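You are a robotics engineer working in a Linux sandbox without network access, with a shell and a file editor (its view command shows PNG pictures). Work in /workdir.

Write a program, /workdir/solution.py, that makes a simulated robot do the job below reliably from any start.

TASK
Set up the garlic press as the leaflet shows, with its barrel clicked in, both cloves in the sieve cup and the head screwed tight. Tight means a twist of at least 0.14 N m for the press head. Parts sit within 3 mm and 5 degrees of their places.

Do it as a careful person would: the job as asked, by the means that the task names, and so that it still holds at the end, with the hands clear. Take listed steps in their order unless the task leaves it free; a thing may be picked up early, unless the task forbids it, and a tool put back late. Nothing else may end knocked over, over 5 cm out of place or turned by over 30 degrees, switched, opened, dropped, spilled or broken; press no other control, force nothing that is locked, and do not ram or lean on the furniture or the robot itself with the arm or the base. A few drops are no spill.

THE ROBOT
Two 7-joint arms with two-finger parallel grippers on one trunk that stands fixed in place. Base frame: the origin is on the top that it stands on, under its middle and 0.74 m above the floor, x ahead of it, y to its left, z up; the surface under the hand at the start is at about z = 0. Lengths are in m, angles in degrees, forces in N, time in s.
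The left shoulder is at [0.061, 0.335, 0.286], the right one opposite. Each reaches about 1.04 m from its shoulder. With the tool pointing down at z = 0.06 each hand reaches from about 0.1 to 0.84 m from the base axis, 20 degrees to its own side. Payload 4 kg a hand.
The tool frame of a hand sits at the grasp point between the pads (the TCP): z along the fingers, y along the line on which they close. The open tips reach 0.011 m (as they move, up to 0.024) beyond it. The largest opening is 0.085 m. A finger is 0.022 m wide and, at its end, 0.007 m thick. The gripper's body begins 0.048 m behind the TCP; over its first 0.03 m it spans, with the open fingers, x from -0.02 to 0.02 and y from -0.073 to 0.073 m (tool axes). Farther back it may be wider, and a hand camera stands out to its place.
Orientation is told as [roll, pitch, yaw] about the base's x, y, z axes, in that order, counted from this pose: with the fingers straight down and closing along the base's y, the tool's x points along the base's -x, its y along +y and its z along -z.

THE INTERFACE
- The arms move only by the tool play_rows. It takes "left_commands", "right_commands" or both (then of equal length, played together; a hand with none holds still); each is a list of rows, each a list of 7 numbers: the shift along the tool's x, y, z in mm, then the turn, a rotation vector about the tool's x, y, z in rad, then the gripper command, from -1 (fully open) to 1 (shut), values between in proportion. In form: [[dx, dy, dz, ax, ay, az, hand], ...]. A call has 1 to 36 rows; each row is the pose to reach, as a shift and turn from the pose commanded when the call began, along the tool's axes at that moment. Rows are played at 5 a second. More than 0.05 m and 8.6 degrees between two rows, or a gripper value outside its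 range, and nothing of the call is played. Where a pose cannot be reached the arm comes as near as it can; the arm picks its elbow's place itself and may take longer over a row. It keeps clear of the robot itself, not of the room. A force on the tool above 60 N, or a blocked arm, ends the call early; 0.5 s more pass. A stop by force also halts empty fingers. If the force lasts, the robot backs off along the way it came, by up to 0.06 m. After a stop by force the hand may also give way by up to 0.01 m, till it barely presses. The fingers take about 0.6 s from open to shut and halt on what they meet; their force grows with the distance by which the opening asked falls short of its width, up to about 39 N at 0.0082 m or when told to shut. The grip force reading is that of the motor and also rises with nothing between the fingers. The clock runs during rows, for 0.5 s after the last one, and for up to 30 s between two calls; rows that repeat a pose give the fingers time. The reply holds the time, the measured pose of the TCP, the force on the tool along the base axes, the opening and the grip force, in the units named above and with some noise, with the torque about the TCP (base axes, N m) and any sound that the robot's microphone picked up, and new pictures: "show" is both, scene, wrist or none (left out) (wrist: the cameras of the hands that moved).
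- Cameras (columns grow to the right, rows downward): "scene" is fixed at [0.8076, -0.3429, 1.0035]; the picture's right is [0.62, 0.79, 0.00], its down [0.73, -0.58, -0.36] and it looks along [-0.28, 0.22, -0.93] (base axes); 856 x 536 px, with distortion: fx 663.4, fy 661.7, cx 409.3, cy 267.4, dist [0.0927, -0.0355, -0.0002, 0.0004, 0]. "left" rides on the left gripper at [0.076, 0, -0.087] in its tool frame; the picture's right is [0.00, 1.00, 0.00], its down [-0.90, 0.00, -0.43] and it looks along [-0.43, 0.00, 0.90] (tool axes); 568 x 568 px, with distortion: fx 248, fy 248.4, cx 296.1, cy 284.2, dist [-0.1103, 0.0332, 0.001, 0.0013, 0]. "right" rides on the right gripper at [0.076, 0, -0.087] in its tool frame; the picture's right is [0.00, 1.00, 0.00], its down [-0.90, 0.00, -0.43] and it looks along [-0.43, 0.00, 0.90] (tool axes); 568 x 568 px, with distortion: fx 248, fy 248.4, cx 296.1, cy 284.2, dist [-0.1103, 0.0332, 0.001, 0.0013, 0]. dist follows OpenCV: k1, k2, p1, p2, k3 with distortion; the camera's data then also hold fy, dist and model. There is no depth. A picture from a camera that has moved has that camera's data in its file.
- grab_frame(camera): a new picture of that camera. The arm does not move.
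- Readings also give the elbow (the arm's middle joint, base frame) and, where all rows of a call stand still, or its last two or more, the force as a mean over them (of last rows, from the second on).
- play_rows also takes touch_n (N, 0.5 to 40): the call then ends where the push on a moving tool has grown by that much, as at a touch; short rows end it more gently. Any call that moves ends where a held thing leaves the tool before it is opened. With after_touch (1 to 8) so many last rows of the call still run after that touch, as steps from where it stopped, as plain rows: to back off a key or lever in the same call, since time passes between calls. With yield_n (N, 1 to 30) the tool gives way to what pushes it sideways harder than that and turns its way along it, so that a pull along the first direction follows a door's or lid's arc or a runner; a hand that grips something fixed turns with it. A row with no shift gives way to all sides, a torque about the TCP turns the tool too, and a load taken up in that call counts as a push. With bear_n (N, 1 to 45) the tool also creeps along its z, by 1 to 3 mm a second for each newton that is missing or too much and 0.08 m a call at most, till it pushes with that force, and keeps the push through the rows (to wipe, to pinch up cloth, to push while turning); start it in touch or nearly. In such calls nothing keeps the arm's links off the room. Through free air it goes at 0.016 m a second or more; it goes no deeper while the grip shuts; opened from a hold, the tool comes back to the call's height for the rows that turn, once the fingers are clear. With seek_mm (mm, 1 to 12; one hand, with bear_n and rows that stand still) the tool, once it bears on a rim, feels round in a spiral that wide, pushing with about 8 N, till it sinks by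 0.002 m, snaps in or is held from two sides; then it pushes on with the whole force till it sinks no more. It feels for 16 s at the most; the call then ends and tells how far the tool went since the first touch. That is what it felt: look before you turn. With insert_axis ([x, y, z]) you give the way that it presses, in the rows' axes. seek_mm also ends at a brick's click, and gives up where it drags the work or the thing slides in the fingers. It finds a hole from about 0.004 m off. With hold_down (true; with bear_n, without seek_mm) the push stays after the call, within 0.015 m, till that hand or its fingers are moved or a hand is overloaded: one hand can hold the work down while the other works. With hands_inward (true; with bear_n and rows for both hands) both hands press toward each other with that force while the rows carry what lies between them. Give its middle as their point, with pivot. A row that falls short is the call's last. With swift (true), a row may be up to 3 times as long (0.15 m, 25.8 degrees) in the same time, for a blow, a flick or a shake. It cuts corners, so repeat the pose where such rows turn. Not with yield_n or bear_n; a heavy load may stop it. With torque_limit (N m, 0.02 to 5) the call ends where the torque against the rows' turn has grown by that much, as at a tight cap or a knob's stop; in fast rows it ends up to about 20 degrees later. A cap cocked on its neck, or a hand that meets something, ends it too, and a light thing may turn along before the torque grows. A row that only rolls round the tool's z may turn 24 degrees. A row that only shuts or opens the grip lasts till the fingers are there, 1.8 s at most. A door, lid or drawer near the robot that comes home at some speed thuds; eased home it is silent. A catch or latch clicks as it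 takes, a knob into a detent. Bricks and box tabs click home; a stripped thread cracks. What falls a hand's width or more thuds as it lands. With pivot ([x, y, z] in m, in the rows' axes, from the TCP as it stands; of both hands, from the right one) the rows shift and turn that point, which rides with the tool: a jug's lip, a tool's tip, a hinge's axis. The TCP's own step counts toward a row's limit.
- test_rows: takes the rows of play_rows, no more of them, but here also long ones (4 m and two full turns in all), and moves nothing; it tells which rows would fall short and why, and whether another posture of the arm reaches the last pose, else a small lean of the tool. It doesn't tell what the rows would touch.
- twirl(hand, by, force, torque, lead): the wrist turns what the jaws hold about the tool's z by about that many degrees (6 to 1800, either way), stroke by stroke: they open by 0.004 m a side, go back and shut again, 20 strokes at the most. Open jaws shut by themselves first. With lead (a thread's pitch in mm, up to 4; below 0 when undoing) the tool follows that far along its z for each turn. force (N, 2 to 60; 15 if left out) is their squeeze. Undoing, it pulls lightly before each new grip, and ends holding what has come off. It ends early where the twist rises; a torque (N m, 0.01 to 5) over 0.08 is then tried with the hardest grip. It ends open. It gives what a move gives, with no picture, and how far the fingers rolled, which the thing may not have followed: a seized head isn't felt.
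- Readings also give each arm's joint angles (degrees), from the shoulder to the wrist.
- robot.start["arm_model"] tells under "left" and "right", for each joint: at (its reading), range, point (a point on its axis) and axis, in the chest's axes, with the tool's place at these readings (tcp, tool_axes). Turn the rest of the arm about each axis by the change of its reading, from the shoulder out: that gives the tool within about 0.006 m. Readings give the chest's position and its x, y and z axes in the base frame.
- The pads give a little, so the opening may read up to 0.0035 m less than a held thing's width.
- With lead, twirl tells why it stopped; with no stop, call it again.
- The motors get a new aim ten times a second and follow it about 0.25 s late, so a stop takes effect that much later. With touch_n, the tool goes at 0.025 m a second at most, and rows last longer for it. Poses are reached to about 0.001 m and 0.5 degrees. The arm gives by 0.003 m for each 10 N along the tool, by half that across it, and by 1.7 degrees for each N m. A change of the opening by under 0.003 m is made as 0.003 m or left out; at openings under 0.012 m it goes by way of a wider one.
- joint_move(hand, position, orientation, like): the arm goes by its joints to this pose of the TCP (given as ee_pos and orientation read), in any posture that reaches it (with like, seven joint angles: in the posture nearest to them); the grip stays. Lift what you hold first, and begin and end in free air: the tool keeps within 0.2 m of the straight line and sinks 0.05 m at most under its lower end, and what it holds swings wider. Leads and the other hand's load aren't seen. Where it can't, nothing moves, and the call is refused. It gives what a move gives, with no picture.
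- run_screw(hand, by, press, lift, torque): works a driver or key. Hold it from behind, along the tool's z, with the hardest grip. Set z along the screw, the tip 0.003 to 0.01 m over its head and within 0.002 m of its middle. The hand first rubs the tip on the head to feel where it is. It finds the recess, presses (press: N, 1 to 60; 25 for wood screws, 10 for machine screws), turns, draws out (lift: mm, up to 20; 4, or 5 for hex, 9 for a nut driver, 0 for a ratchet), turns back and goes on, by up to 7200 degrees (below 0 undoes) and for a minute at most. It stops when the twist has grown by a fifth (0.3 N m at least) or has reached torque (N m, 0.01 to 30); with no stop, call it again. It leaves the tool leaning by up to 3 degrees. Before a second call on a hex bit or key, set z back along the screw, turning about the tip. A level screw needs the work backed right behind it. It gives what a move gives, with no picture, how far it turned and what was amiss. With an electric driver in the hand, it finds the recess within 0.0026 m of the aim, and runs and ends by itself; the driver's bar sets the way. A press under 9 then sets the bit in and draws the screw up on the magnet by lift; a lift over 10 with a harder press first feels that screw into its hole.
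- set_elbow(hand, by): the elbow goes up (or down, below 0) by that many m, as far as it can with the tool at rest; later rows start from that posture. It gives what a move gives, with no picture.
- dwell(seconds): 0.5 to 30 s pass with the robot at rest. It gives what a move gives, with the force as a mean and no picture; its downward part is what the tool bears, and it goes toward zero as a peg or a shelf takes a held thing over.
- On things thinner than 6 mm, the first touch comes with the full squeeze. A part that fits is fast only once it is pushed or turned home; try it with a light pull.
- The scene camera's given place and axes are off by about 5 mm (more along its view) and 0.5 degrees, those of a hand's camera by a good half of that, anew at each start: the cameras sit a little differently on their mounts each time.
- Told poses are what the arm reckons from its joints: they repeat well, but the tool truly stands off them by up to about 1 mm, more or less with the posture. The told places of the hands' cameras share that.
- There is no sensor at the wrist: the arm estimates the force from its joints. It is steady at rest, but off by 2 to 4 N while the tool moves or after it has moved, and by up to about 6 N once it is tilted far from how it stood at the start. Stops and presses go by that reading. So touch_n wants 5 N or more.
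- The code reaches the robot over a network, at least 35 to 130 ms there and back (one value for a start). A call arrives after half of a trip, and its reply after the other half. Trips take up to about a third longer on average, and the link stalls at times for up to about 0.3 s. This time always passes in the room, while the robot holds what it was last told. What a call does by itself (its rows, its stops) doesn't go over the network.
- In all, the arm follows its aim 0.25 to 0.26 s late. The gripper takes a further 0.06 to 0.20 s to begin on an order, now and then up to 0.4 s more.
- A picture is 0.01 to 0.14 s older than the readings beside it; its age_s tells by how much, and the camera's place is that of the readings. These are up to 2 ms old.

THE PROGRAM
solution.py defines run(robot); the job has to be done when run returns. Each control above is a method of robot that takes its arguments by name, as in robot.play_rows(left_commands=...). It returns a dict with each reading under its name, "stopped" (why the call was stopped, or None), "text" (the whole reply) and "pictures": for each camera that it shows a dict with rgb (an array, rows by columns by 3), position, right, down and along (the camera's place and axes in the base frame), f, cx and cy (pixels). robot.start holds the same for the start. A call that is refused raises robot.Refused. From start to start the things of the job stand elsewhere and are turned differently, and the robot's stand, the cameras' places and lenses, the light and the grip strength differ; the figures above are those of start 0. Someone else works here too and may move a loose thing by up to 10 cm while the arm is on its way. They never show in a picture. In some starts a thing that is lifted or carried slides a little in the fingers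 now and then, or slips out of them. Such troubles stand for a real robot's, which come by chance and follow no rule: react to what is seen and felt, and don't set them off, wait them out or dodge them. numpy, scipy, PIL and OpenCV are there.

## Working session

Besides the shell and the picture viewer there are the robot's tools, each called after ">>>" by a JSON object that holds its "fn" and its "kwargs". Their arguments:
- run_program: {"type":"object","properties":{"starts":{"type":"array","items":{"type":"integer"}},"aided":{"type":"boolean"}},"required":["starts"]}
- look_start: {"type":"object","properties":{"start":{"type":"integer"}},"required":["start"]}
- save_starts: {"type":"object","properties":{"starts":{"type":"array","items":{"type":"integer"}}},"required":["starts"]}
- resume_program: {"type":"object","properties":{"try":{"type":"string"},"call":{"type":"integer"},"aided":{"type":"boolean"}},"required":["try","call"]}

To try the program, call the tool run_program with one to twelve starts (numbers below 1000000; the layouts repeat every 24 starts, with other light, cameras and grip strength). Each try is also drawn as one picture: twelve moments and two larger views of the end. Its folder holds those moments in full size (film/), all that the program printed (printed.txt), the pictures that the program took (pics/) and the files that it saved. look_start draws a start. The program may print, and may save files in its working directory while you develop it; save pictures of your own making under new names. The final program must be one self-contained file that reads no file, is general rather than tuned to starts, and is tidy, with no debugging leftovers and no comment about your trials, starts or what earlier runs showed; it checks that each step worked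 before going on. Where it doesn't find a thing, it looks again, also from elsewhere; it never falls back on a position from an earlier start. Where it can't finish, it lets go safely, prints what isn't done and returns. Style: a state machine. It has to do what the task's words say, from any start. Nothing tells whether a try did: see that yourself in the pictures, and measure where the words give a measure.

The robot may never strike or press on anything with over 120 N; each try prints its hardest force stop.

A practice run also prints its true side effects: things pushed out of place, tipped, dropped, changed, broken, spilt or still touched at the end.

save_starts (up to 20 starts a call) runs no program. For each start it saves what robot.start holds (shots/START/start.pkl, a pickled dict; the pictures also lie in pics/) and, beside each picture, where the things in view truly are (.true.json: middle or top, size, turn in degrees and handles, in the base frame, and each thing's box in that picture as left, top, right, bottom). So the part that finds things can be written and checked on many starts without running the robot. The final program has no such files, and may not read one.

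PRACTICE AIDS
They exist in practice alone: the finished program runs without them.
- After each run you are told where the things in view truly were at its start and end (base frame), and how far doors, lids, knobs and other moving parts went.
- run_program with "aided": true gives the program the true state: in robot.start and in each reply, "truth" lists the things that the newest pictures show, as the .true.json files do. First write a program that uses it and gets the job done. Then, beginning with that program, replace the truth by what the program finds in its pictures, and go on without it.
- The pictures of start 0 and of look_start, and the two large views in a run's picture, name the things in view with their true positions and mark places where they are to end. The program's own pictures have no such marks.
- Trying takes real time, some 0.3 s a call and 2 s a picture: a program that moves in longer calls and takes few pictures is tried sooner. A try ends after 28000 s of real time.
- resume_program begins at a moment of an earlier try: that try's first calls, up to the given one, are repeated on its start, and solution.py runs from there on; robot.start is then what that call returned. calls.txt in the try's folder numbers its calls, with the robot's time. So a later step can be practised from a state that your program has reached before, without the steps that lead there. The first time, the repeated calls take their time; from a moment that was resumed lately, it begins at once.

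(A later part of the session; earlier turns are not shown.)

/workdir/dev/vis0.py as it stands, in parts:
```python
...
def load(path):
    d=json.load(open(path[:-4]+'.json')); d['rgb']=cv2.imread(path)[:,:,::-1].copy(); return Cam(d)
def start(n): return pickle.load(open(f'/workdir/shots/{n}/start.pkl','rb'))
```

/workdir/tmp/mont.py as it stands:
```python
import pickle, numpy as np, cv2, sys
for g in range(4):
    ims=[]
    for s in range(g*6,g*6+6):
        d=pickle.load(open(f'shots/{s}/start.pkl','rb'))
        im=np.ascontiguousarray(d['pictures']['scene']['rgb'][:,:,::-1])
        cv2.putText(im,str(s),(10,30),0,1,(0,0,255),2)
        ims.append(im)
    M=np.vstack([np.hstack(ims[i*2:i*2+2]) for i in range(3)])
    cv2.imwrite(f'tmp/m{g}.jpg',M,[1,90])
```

```bash
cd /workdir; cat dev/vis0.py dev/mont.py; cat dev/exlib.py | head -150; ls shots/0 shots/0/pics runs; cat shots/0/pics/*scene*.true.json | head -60
```

```text
import numpy as np, cv2, json, pickle
class Cam:
    def __init__(s,d):
        s.p=np.array(d['position'],float); R=np.array([d['right'],d['down'],d['along']],float).T
        u,_,vt=np.linalg.svd(R); s.R=u@vt
        s.f=np.array([d['f'],d.get('fy',d['f'])]); s.c=np.array([d['cx'],d['cy']]); s.k=np.array(d.get('dist',[0]*5),float)
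        s.rgb=d.get('rgb')
    def proj(s,P):
        X=(np.asarray(P,float)-s.p)@s.R; z=np.maximum(X[...,2],1e-4); x=X[...,0]/z; y=X[...,1]/z; r=np.minimum(x*x+y*y,6)
        k1,k2,p1,p2,k3=s.k; a=1+r*(k1+r*(k2+r*k3))
        return np.stack([x*a+2*p1*x*y+p2*(r+2*x*x),y*a+p1*(r+2*y*y)+2*p2*x*y],-1)*s.f+s.c
    def ray(s,uv):
        uv=np.asarray(uv,float); K=np.array([[s.f[0],0,s.c[0]],[0,s.f[1],s.c[1]],[0,0,1]])
        x=cv2.undistortPointsIter(uv.reshape(-1,1,2),K,s.k,None,None,(3,40,1e-8)).reshape(uv.shape)
        d=np.concatenate([x,np.ones(x.shape[:-1]+(1,))],-1)@s.R.T
        return d/np.linalg.norm(d,axis=-1,keepdims=True)
    def plane(s,uv,z=0):
        d=s.ray(uv); return s.p+d*((z-s.p[2])/d[...,2:3])
def load(path):
    d=json.load(open(path[:-4]+'.json')); d['rgb']=cv2.imread(path)[:,:,::-1].copy(); return Cam(d)
def start(n): return pickle.load(open(f'/workdir/shots/{n}/start.pkl','rb'))
import sys,cv2,numpy as np
# usage: mont.py out cols scale rot files...
out,cols,scale,rot=sys.argv[1],int(sys.argv[2]),float(sys.argv[3]),int(sys.argv[4])
ims=[]
for f in sys.argv[5:]:
    crop=None
    if '@' in f: f,c=f.split('@'); crop=list(map(int,c.split(',')))
    im=cv2.imread(f)
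    if crop: im=im[crop[1]:crop[3],crop[0]:crop[2]]
    if rot: im=im[::-1,::-1]
    im=cv2.resize(np.ascontiguousarray(im),None,fx=scale,fy=scale,interpolation=cv2.INTER_CUBIC if scale>1 else cv2.INTER_AREA)
    cv2.putText(im,f.split('/')[-1][:-4],(5,18),0,0.55,(0,0,255),1)
    ims.append(im)
h=max(i.shape[0] for i in ims); w=max(i.shape[1] for i in ims)
rows=(len(ims)+cols-1)//cols
M=np.zeros((rows*h,cols*w,3),np.uint8)
for k,i in enumerate(ims): M[k//cols*h:k//cols*h+i.shape[0],k%cols*w:k%cols*w+i.shape[1]]=i
cv2.imwrite(out,M)
np.set_printoptions(precision=4,suppress=True,linewidth=200)
def G(w): return float(np.clip(1-w/0.0425,-1,1))
def D(yaw,pitch=0): return rpy2R([0,pitch,yaw])
class X(Arm):
    def __init__(s,robot,side):
        Arm.__init__(s,robot,side); s.T={}; s.note(robot.start); s.g=G(robot.start[side+'_gripper_width'])
    def note(s,r):
        cl=[t for t in r.get('truth',[]) if 'clove' in t['name']]
        for t in r.get('truth',[]): s.T[t['name']]=t
        if cl: s.cl=cl
    def t(s,name): return [t for k,t in s.T.items() if name in k][0]
    def c(s,name): return np.array(s.t(name)['centre'])
    def see(s,*names,cam=None):
        r=s.robot.grab_frame(camera=cam or s.side); s.note(r)
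        for n in names:
            for t in r['truth']:
                if n in t['name']: print('  T',t['name'],t['centre'],t['yaw'],t['tilt'],t['foot_top_z'],{k:v for k,v in t.items() if k not in('name','centre','yaw','tilt','foot_top_z','box','size')})
    def rep(s,tag,r):
        s.last=r
        print(tag,'t',r['t'],'p',r[s.side+'_ee_pos'],'o',r[s.side+'_orientation'],'F',r[s.side+'_force'],'M',r[s.side+'_moment'],'w',r[s.side+'_gripper_width'],r[s.side+'_gripper_force']); extra(r)
    def mv(s,p=None,R=None,g=None,step=0.04,ang=8,n=None,hold=1,tag='mv',**kw):
        p=s.p if p is None else np.array(p); R=s.R if R is None else R; g=s.g if g is None else g
        while True:
            rows=s.rows(p,R,g,step,ang,n,hold)
            if len(rows)<=36: r=s.play(rows,**kw); break
            s.play(rows[:30])
        if 'bear_n' in kw: s.sync()
        if tag!='mv' or r['stopped']: s.rep(tag,r)
        else: extra(r)
        return r
    def up(s,dz,**kw): return s.mv(s.p+[0,0,dz],**kw)
    def travel(s,p,R,z=0.22):
        if s.p[2]<z: s.mv([*s.p[:2],z])
        assert any(jm(s,[p[0],p[1],max(z,p[2])],R,psis=[-20,-10,0,10,20]) for _ in range(3)); s.mv(p)
runs:
003_start0
004_start0
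005_start1
006_start14
006_start23
006_start9
007_start15
008_start15
009_start15
010_start15
011_start15
012_start15
013_start15
014_start15
015_start15
016_start15

shots/0:
pics
start.pkl

shots/0/pics:
000_left.json
000_left.png
000_left.true.json
000_right.json
000_right.png
000_right.true.json
000_scene.json
000_scene.png
000_scene.true.json
{"time_s": 0.0, "things": [{"name": "press stand", "centre": [0.451, -0.071, 0.044], "size": [0.17, 0.11, 0.088], "yaw": 97.0, "tilt": 0, "foot_top_z": [0.0, 0.088], "box": [349, 185, 470, 296]}, {"name": "steel catch cup", "centre": [0.504, -0.262, 0.016], "size": [0.054, 0.054, 0.032], "yaw": 45.0, "tilt": 0, "foot_top_z": [0.0, 0.032], "box": [315, 312, 351, 349]}, {"name": "press yoke", "centre": [0.651, -0.006, 0.005], "size": [0.148, 0.072, 0.01], "yaw": -174.0, "tilt": 0, "foot_top_z": [0.0, 0.01], "box": [483, 273, 560, 345]}, {"name": "steel sieve cup", "centre": [0.756, -0.192, 0.022], "size": [0.04, 0.04, 0.044], "yaw": -34.0, "tilt": 0, "foot_top_z": [0.0, 0.044], "box": [460, 418, 491, 451]}, {"name": "plump garlic clove", "centre": [0.254, -0.199, 0.011], "size": [0.015, 0.027, 0.013], "yaw": -12.0, "tilt": 9, "foot_top_z": [0.003, 0.02], "box": [270, 192, 286, 202]}, {"name": "plump garlic clove", "centre": [0.291, -0.202, 0.011], "size": [0.015, 0.027, 0.013], "yaw": 4.0, "tilt": 9, "foot_top_z": [0.003, 0.02], "box": [281, 208, 297, 220]}, {"name": "brass barrel", "centre": [0.673, -0.189, 0.029], "size": [0.058, 0.057, 0.058], "yaw": 108.0, "tilt": 0, "foot_top_z": [0.0, 0.058], "box": [421, 367, 460, 407]}, {"name": "press head", "centre": [0.858, -0.09, 0.027], "size": [0.054, 0.054, 0.07], "yaw": -58.0, "tilt": 90, "foot_top_z": [0.0, 0.054], "box": [545, 416, 604, 468]}, {"name": "leaflet", "centre": [0.494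, 0.175, 0.133], "size": [0.42, 0.193, 0.265], "yaw": 0.0, "tilt": 0, "foot_top_z": [0.0, 0.265], "box": [418, 13, 727, 302]}, {"name": "white saucer", "centre": [0.274, -0.201, 0.008], "size": [0.11, 0.11, 0.015], "yaw": -5.0, "tilt": 0, "foot_top_z": [0.0, 0.015], "box": [250, 177, 316, 237]}]}
```

View /workdir/start0/pics/000_scene.png

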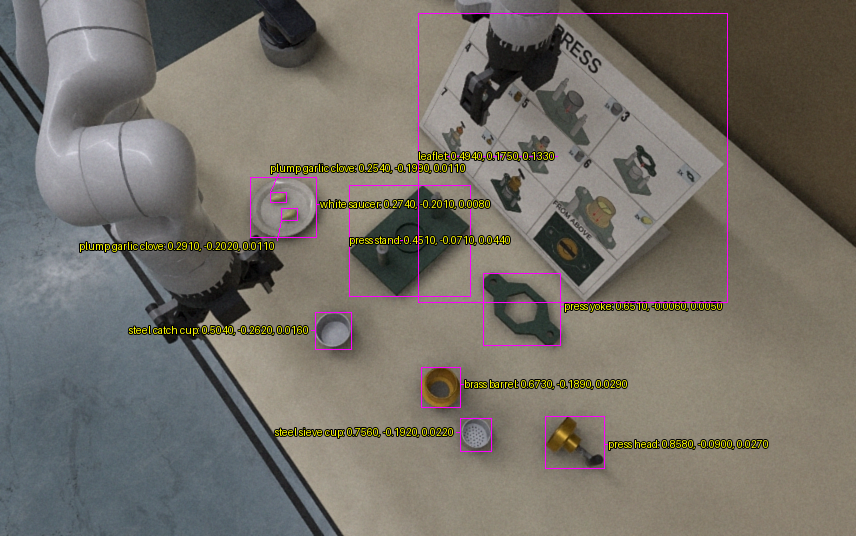

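```bash
cd /workdir; python dev/mont.py tmp/m1.png 3 0.7 0 $(for i in 1 2 3 4 5 6 7 8 9 10 11 12; do echo shots/$i/pics/000_scene.png; done); python dev/mont.py tmp/m2.png 3 0.7 0 $(for i in 13 14 15 16 17 18 19 20 21 22 23 24; do echo shots/$i/pics/000_scene.png; done); python - <<'E'
import pickle,numpy as np
np.set_printoptions(precision=3,suppress=True)
for n in range(0,40):
    s=pickle.load(open(f'/workdir/shots/{n}/start.pkl','rb'))
    p=s['pictures']['scene']; w=s['pictures']['left']
    print(n,np.array(p['position']),np.array(p['along']),p['f'],p['rgb'].shape,w['f'],w['rgb'].shape,w['cx'],w['cy'],np.array(w['dist'][:2]))
E
```

```text
0 [ 0.808 -0.343  1.004] [-0.283  0.222 -0.933] 663.4 (536, 856, 3) 248.0 (568, 568, 3) 296.1 284.2 [-0.11   0.033]
1 [ 0.734 -0.427  0.964] [-0.178  0.264 -0.948] 473.8 (536, 856, 3) 248.0 (568, 568, 3) 296.1 284.2 [-0.11   0.033]
2 [-0.061 -0.075  1.042] [ 0.195  0.023 -0.981] 463.4 (536, 856, 3) 248.0 (568, 568, 3) 296.1 284.2 [-0.11   0.033]
3 [ 0.854 -0.444  0.987] [-0.291  0.27  -0.918] 507.2 (536, 856, 3) 248.0 (568, 568, 3) 296.1 284.2 [-0.11   0.033]
4 [0.041 0.103 1.069] [ 0.145 -0.112 -0.983] 440.8 (536, 856, 3) 248.0 (568, 568, 3) 296.1 284.2 [-0.11   0.033]
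5 [-0.03   0.166  1.06 ] [ 0.237 -0.054 -0.97 ] 556.7 (536, 856, 3) 248.0 (568, 568, 3) 296.1 284.2 [-0.11   0.033]
6 [ 0.945 -0.716  0.81 ] [-0.449  0.571 -0.687] 636.5 (536, 856, 3) 248.0 (568, 568, 3) 296.1 284.2 [-0.11   0.033]
7 [-0.159  0.303  1.329] [ 0.301 -0.243 -0.922] 718.6 (536, 856, 3) 248.0 (568, 568, 3) 296.1 284.2 [-0.11   0.033]
8 [ 0.705 -0.545  1.348] [-0.171  0.31  -0.935] 724.1 (536, 856, 3) 248.0 (568, 568, 3) 296.1 284.2 [-0.11   0.033]
9 [-0.091 -0.082  1.002] [ 0.308  0.155 -0.939] 508.1 (536, 856, 3) 248.0 (568, 568, 3) 296.1 284.2 [-0.11   0.033]
10 [-0.032  0.114  0.981] [ 0.241 -0.116 -0.964] 538.8 (536, 856, 3) 248.0 (568, 568, 3) 296.1 284.2 [-0.11   0.033]
11 [ 0.953 -0.236  0.971] [-0.356  0.067 -0.932] 481.4 (536, 856, 3) 248.0 (568, 568, 3) 296.1 284.2 [-0.11   0.033]
12 [0.017 0.052 1.029] [ 0.21  -0.11  -0.972] 584.8 (536, 856, 3) 248.0 (568, 568, 3) 296.1 284.2 [-0.11   0.033]
13 [ 0.488 -0.354  1.03 ] [ 0.052  0.186 -0.981] 514.6 (536, 856, 3) 248.0 (568, 568, 3) 296.1 284.2 [-0.11   0.033]
14 [ 0.683 -0.389  1.046] [-0.062  0.304 -0.951] 459.3 (536, 856, 3) 248.0 (568, 568, 3) 296.1 284.2 [-0.11   0.033]
15 [ 0.461 -0.332  1.04 ] [ 0.119  0.085 -0.989] 504.8 (536, 856, 3) 248.0 (568, 568, 3) 296.1 284.2 [-0.11   0.033]
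16 [ 0.756 -0.411  1.028] [-0.238  0.191 -0.952] 556.7 (536, 856, 3) 248.0 (568, 568, 3) 296.1 284.2 [-0.11   0.033]
17 [ 0.588 -0.419  1.056] [-0.025  0.171 -0.985] 493.1 (536, 856, 3) 248.0 (568, 568, 3) 296.1 284.2 [-0.11   0.033]
18 [ 0.687 -0.344  1.044] [-0.181  0.115 -0.977] 585.2 (536, 856, 3) 248.0 (568, 568, 3) 296.1 284.2 [-0.11   0.033]
19 [ 0.713 -0.56   1.398] [-0.1    0.316 -0.943] 724.1 (536, 856, 3) 248.0 (568, 568, 3) 296.1 284.2 [-0.11   0.033]
20 [ 0.67  -0.308  1.017] [-0.125  0.09  -0.988] 601.3 (536, 856, 3) 248.0 (568, 568, 3) 296.1 284.2 [-0.11   0.033]
21 [ 0.797 -0.464  0.977] [-0.186  0.324 -0.927] 476.4 (536, 856, 3) 248.0 (568, 568, 3) 296.1 284.2 [-0.11   0.033]
22 [-0.044  0.006  1.053] [ 0.204  0.05  -0.978] 461.2 (536, 856, 3) 248.0 (568, 568, 3) 296.1 284.2 [-0.11   0.033]
23 [ 0.844 -0.31   0.966] [-0.31   0.175 -0.934] 458.9 (536, 856, 3) 248.0 (568, 568, 3) 296.1 284.2 [-0.11   0.033]
24 [ 0.6   -0.572  1.335] [-0.067  0.317 -0.946] 724.1 (536, 856, 3) 248.0 (568, 568, 3) 296.1 284.2 [-0.11   0.033]
25 [ 0.592 -0.344  1.004] [-0.075  0.154 -0.985] 439.4 (536, 856, 3) 248.0 (568, 568, 3) 296.1 284.2 [-0.11   0.033]
26 [-0.035  0.072  1.07 ] [ 0.218 -0.08  -0.973] 620.7 (536, 856, 3) 248.0 (568, 568, 3) 296.1 284.2 [-0.11   0.033]
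27 [ 0.778 -0.333  1.028] [-0.211  0.166 -0.963] 495.5 (536, 856, 3) 248.0 (568, 568, 3) 296.1 284.2 [-0.11   0.033]
28 [-0.358  0.789  0.961] [ 0.43  -0.621 -0.656] 724.1 (536, 856, 3) 248.0 (568, 568, 3) 296.1 284.2 [-0.11   0.033]
29 [0.123 0.808 0.428] [ 0.107 -0.923 -0.37 ] 689.4 (536, 856, 3) 248.0 (568, 568, 3) 296.1 284.2 [-0.11   0.033]
30 [ 0.728 -0.441  1.03 ] [-0.214  0.25  -0.945] 658.7 (536, 856, 3) 248.0 (568, 568, 3) 296.1 284.2 [-0.11   0.033]
31 [-0.069  0.061  1.032] [ 0.332 -0.052 -0.942] 604.9 (536, 856, 3) 248.0 (568, 568, 3) 296.1 284.2 [-0.11   0.033]
32 [ 0.698 -0.423  1.019] [-0.238  0.224 -0.945] 515.2 (536, 856, 3) 248.0 (568, 568, 3) 296.1 284.2 [-0.11   0.033]
33 [-0.038 -0.072  1.056] [ 0.218  0.125 -0.968] 573.1 (536, 856, 3) 248.0 (568, 568, 3) 296.1 284.2 [-0.11   0.033]
34 [-0.088 -0.18   0.963] [ 0.33   0.242 -0.912] 579.7 (536, 856, 3) 248.0 (568, 568, 3) 296.1 284.2 [-0.11   0.033]
35 [ 0.633 -0.288  1.028] [-0.009  0.12  -0.993] 525.7 (536, 856, 3) 248.0 (568, 568, 3) 296.1 284.2 [-0.11   0.033]
36 [-0.408  0.723  0.912] [ 0.477 -0.622 -0.62 ] 724.1 (536, 856, 3) 248.0 (568, 568, 3) 296.1 284.2 [-0.11   0.033]
37 [ 0.617 -0.348  1.036] [-0.09   0.099 -0.991] 499.2 (536, 856, 3) 248.0 (568, 568, 3) 296.1 284.2 [-0.11   0.033]
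38 [ 0.824 -0.435  1.373] [-0.186  0.232 -0.955] 724.1 (536, 856, 3) 248.0 (568, 568, 3) 296.1 284.2 [-0.11   0.033]
39 [ 0.609 -0.451  1.012] [-0.025  0.225 -0.974] 463.7 (536, 856, 3) 248.0 (568, 568, 3) 296.1 284.2 [-0.11   0.033]
```

View /workdir/tmp/m1.png

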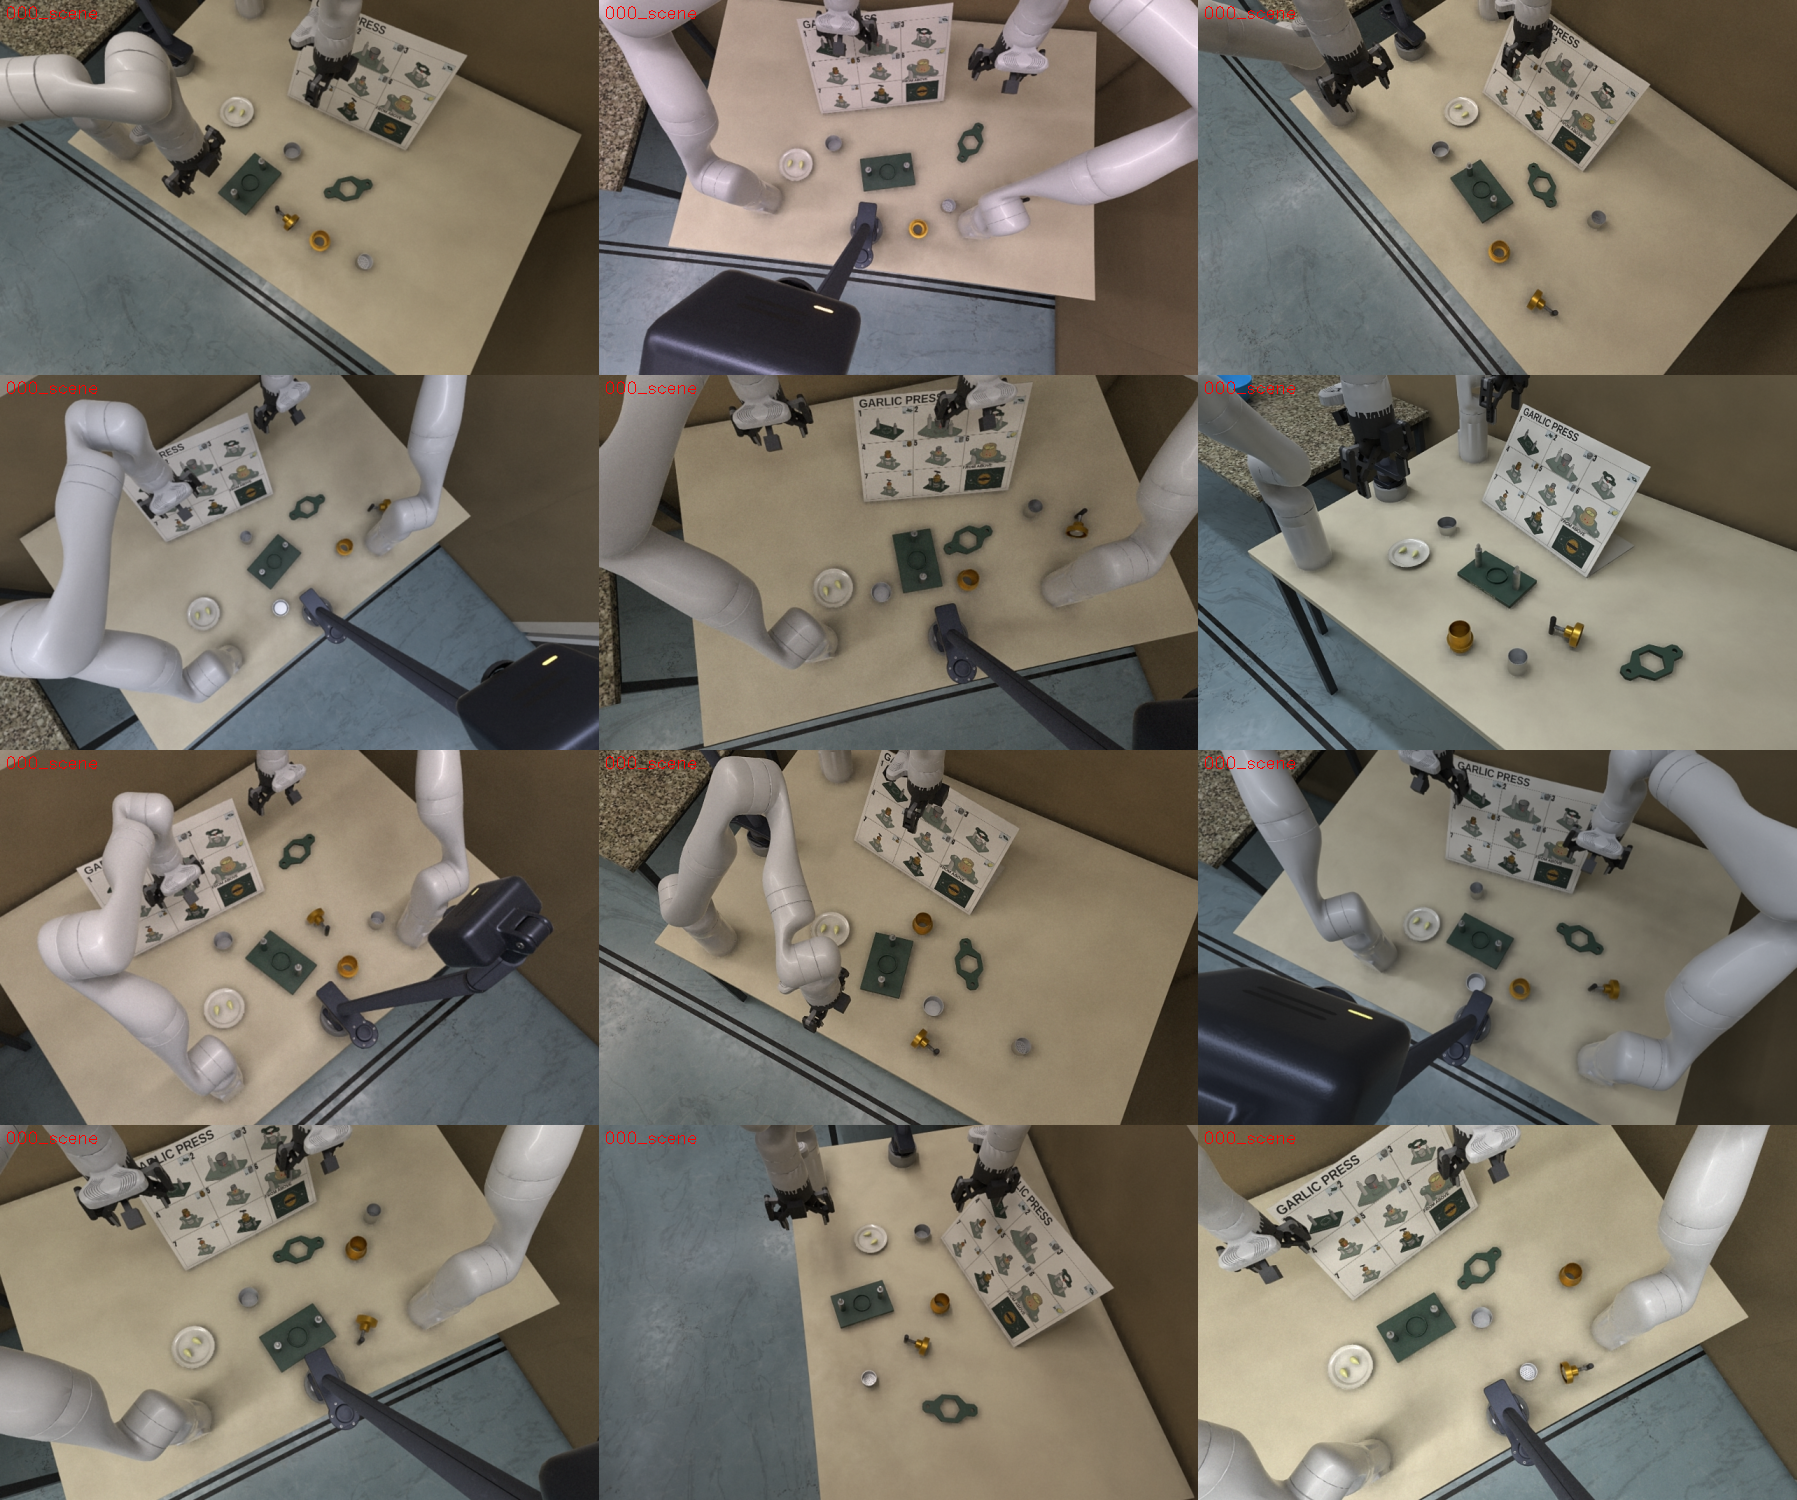

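View /workdir/tmp/m2.png

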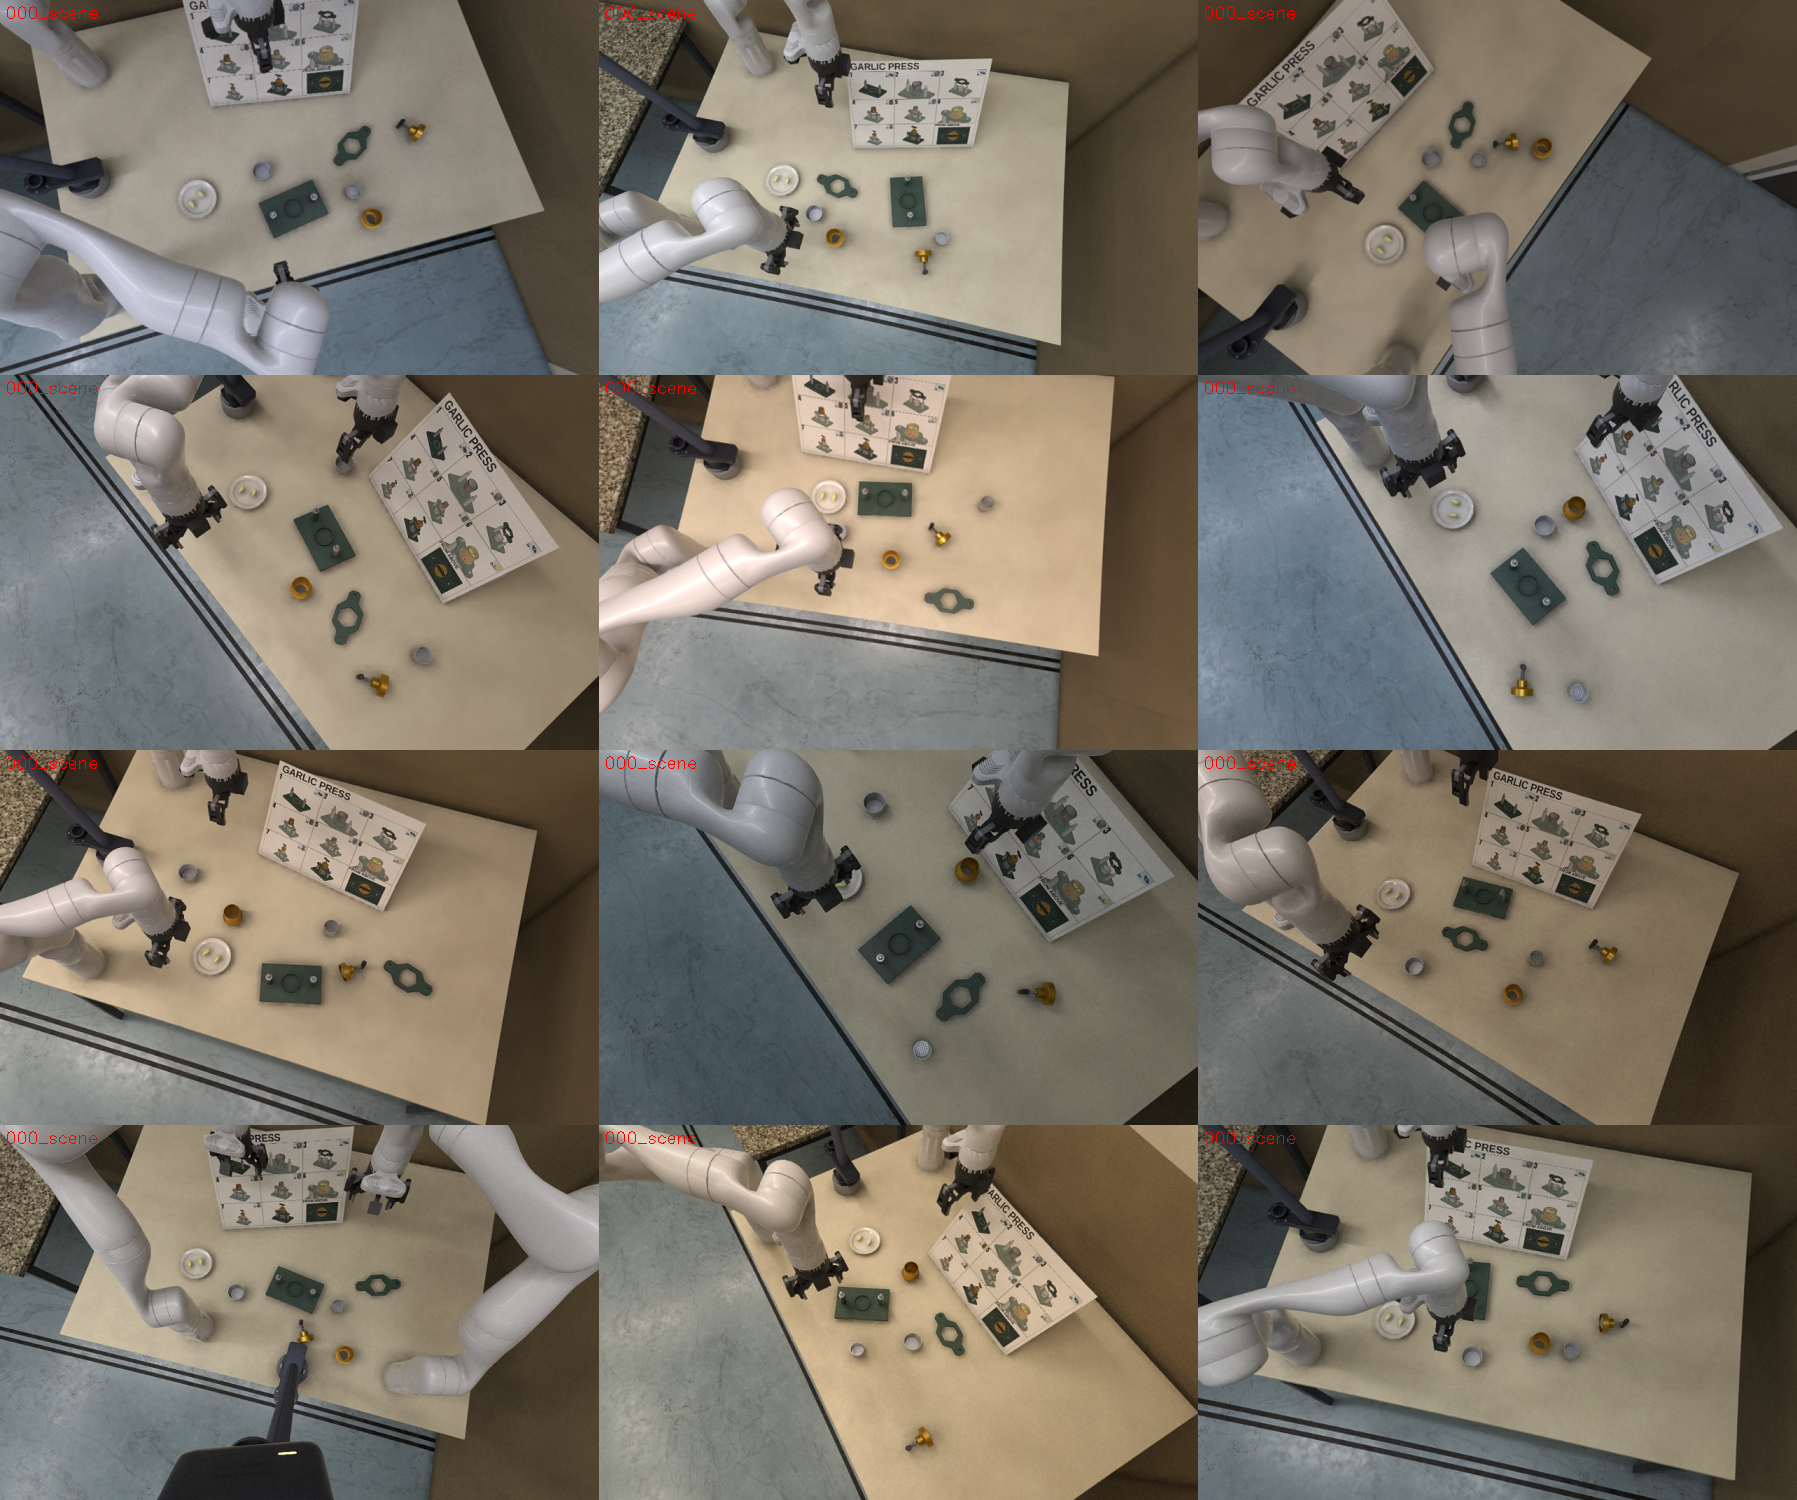

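```bash
cd /workdir; ls runs/007_start15/pics | grep png | tr '\n' ' '; echo; for r in 009 010 011 013 015 016; do echo $r; ls runs/${r}_start15/pics | grep png | tr '\n' ' '; echo; done; python dev/mont.py tmp/m1.png 4 0.8 0 $(ls runs/007_start15/pics/*right.png | head -16)
```

```text
000_left.png 000_right.png 000_scene.png 003_scene.png 008_right.png 010_right.png 012_right.png 015_right.png 017_right.png 022_right.png 024_right.png 026_right.png 029_right.png 032_right.png 039_right.png 041_right.png 043_right.png 045_right.png 048_right.png 053_right.png 055_right.png 057_right.png 060_right.png 063_right.png 068_right.png 070_right.png 073_right.png 075_right.png 077_right.png 083_right.png 085_right.png 087_right.png 090_right.png 092_right.png 094_right.png 097_right.png 099_right.png 101_right.png 104_right.png 106_right.png 110_right.png 116_right.png 118_right.png 120_right.png 123_right.png 125_right.png 130_right.png 132_right.png 134_right.png 137_right.png 139_right.png 141_right.png 142_scene.png 
009
111_right.png 112_scene.png 114_scene.png 119_right.png 124_right.png 126_scene.png 130_right.png 135_right.png 139_right.png 142_right.png 144_right.png 147_right.png 149_right.png 150_scene.png 156_right.png 158_right.png 163_right.png 165_right.png 169_right.png 172_right.png 174_right.png 176_right.png 177_scene.png 182_right.png 184_right.png 186_right.png 189_right.png 193_right.png 195_right.png 197_right.png 199_right.png 202_scene.png 207_right.png 209_right.png 211_right.png 213_right.png 
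010
128_right.png 129_scene.png 131_scene.png 135_right.png 140_right.png 145_right.png 147_right.png 149_right.png 152_right.png 155_right.png 156_scene.png 162_right.png 164_right.png 166_right.png 168_right.png 173_right.png 175_right.png 177_right.png 180_right.png 181_scene.png 186_right.png 189_right.png 191_right.png 193_right.png 197_right.png 200_right.png 202_right.png 204_right.png 206_scene.png 211_right.png 213_right.png 215_right.png 217_right.png 222_right.png 224_right.png 227_right.png 232_right.png 
011
158_scene.png 159_scene.png 161_scene.png 166_right.png 168_right.png 170_right.png 173_right.png 178_right.png 180_right.png 183_right.png 189_right.png 192_right.png 194_right.png 196_right.png 201_right.png 203_right.png 205_right.png 
013
159_scene.png 160_scene.png 162_scene.png 167_right.png 169_right.png 171_right.png 174_right.png 180_right.png 182_right.png 185_right.png 191_right.png 194_right.png 196_right.png 198_right.png 203_right.png 205_right.png 207_right.png 209_right.png 211_right.png 213_right.png 216_right.png 218_right.png 220_right.png 222_right.png 224_right.png 
015
159_scene.png 160_scene.png 162_scene.png 167_right.png 169_right.png 171_right.png 174_right.png 182_right.png 184_right.png 187_right.png 193_right.png 195_right.png 197_right.png 199_right.png 204_right.png 206_right.png 208_right.png 209_right.png 212_right.png 214_right.png 216_right.png 218_right.png 220_right.png 222_right.png 224_right.png 226_right.png 228_right.png 231_right.png 233_right.png 235_right.png 243_right.png 245_right.png 247_right.png 249_right.png 251_right.png 253_right.png 255_right.png 257_right.png 259_right.png 261_right.png 264_right.png 266_right.png 268_right.png 275_right.png 278_right.png 280_right.png 282_right.png 284_right.png 286_right.png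 288_right.png 290_right.png 292_right.png 294_right.png 296_right.png 298_right.png 301_right.png 308_right.png 310_right.png 312_right.png 314_right.png 317_right.png 319_right.png 321_right.png 323_right.png 325_right.png 327_right.png 329_right.png 331_right.png 333_right.png 341_right.png 343_right.png 345_right.png 347_right.png 
016
ls: cannot access 'runs/016_start15/pics': No such file or directory
```

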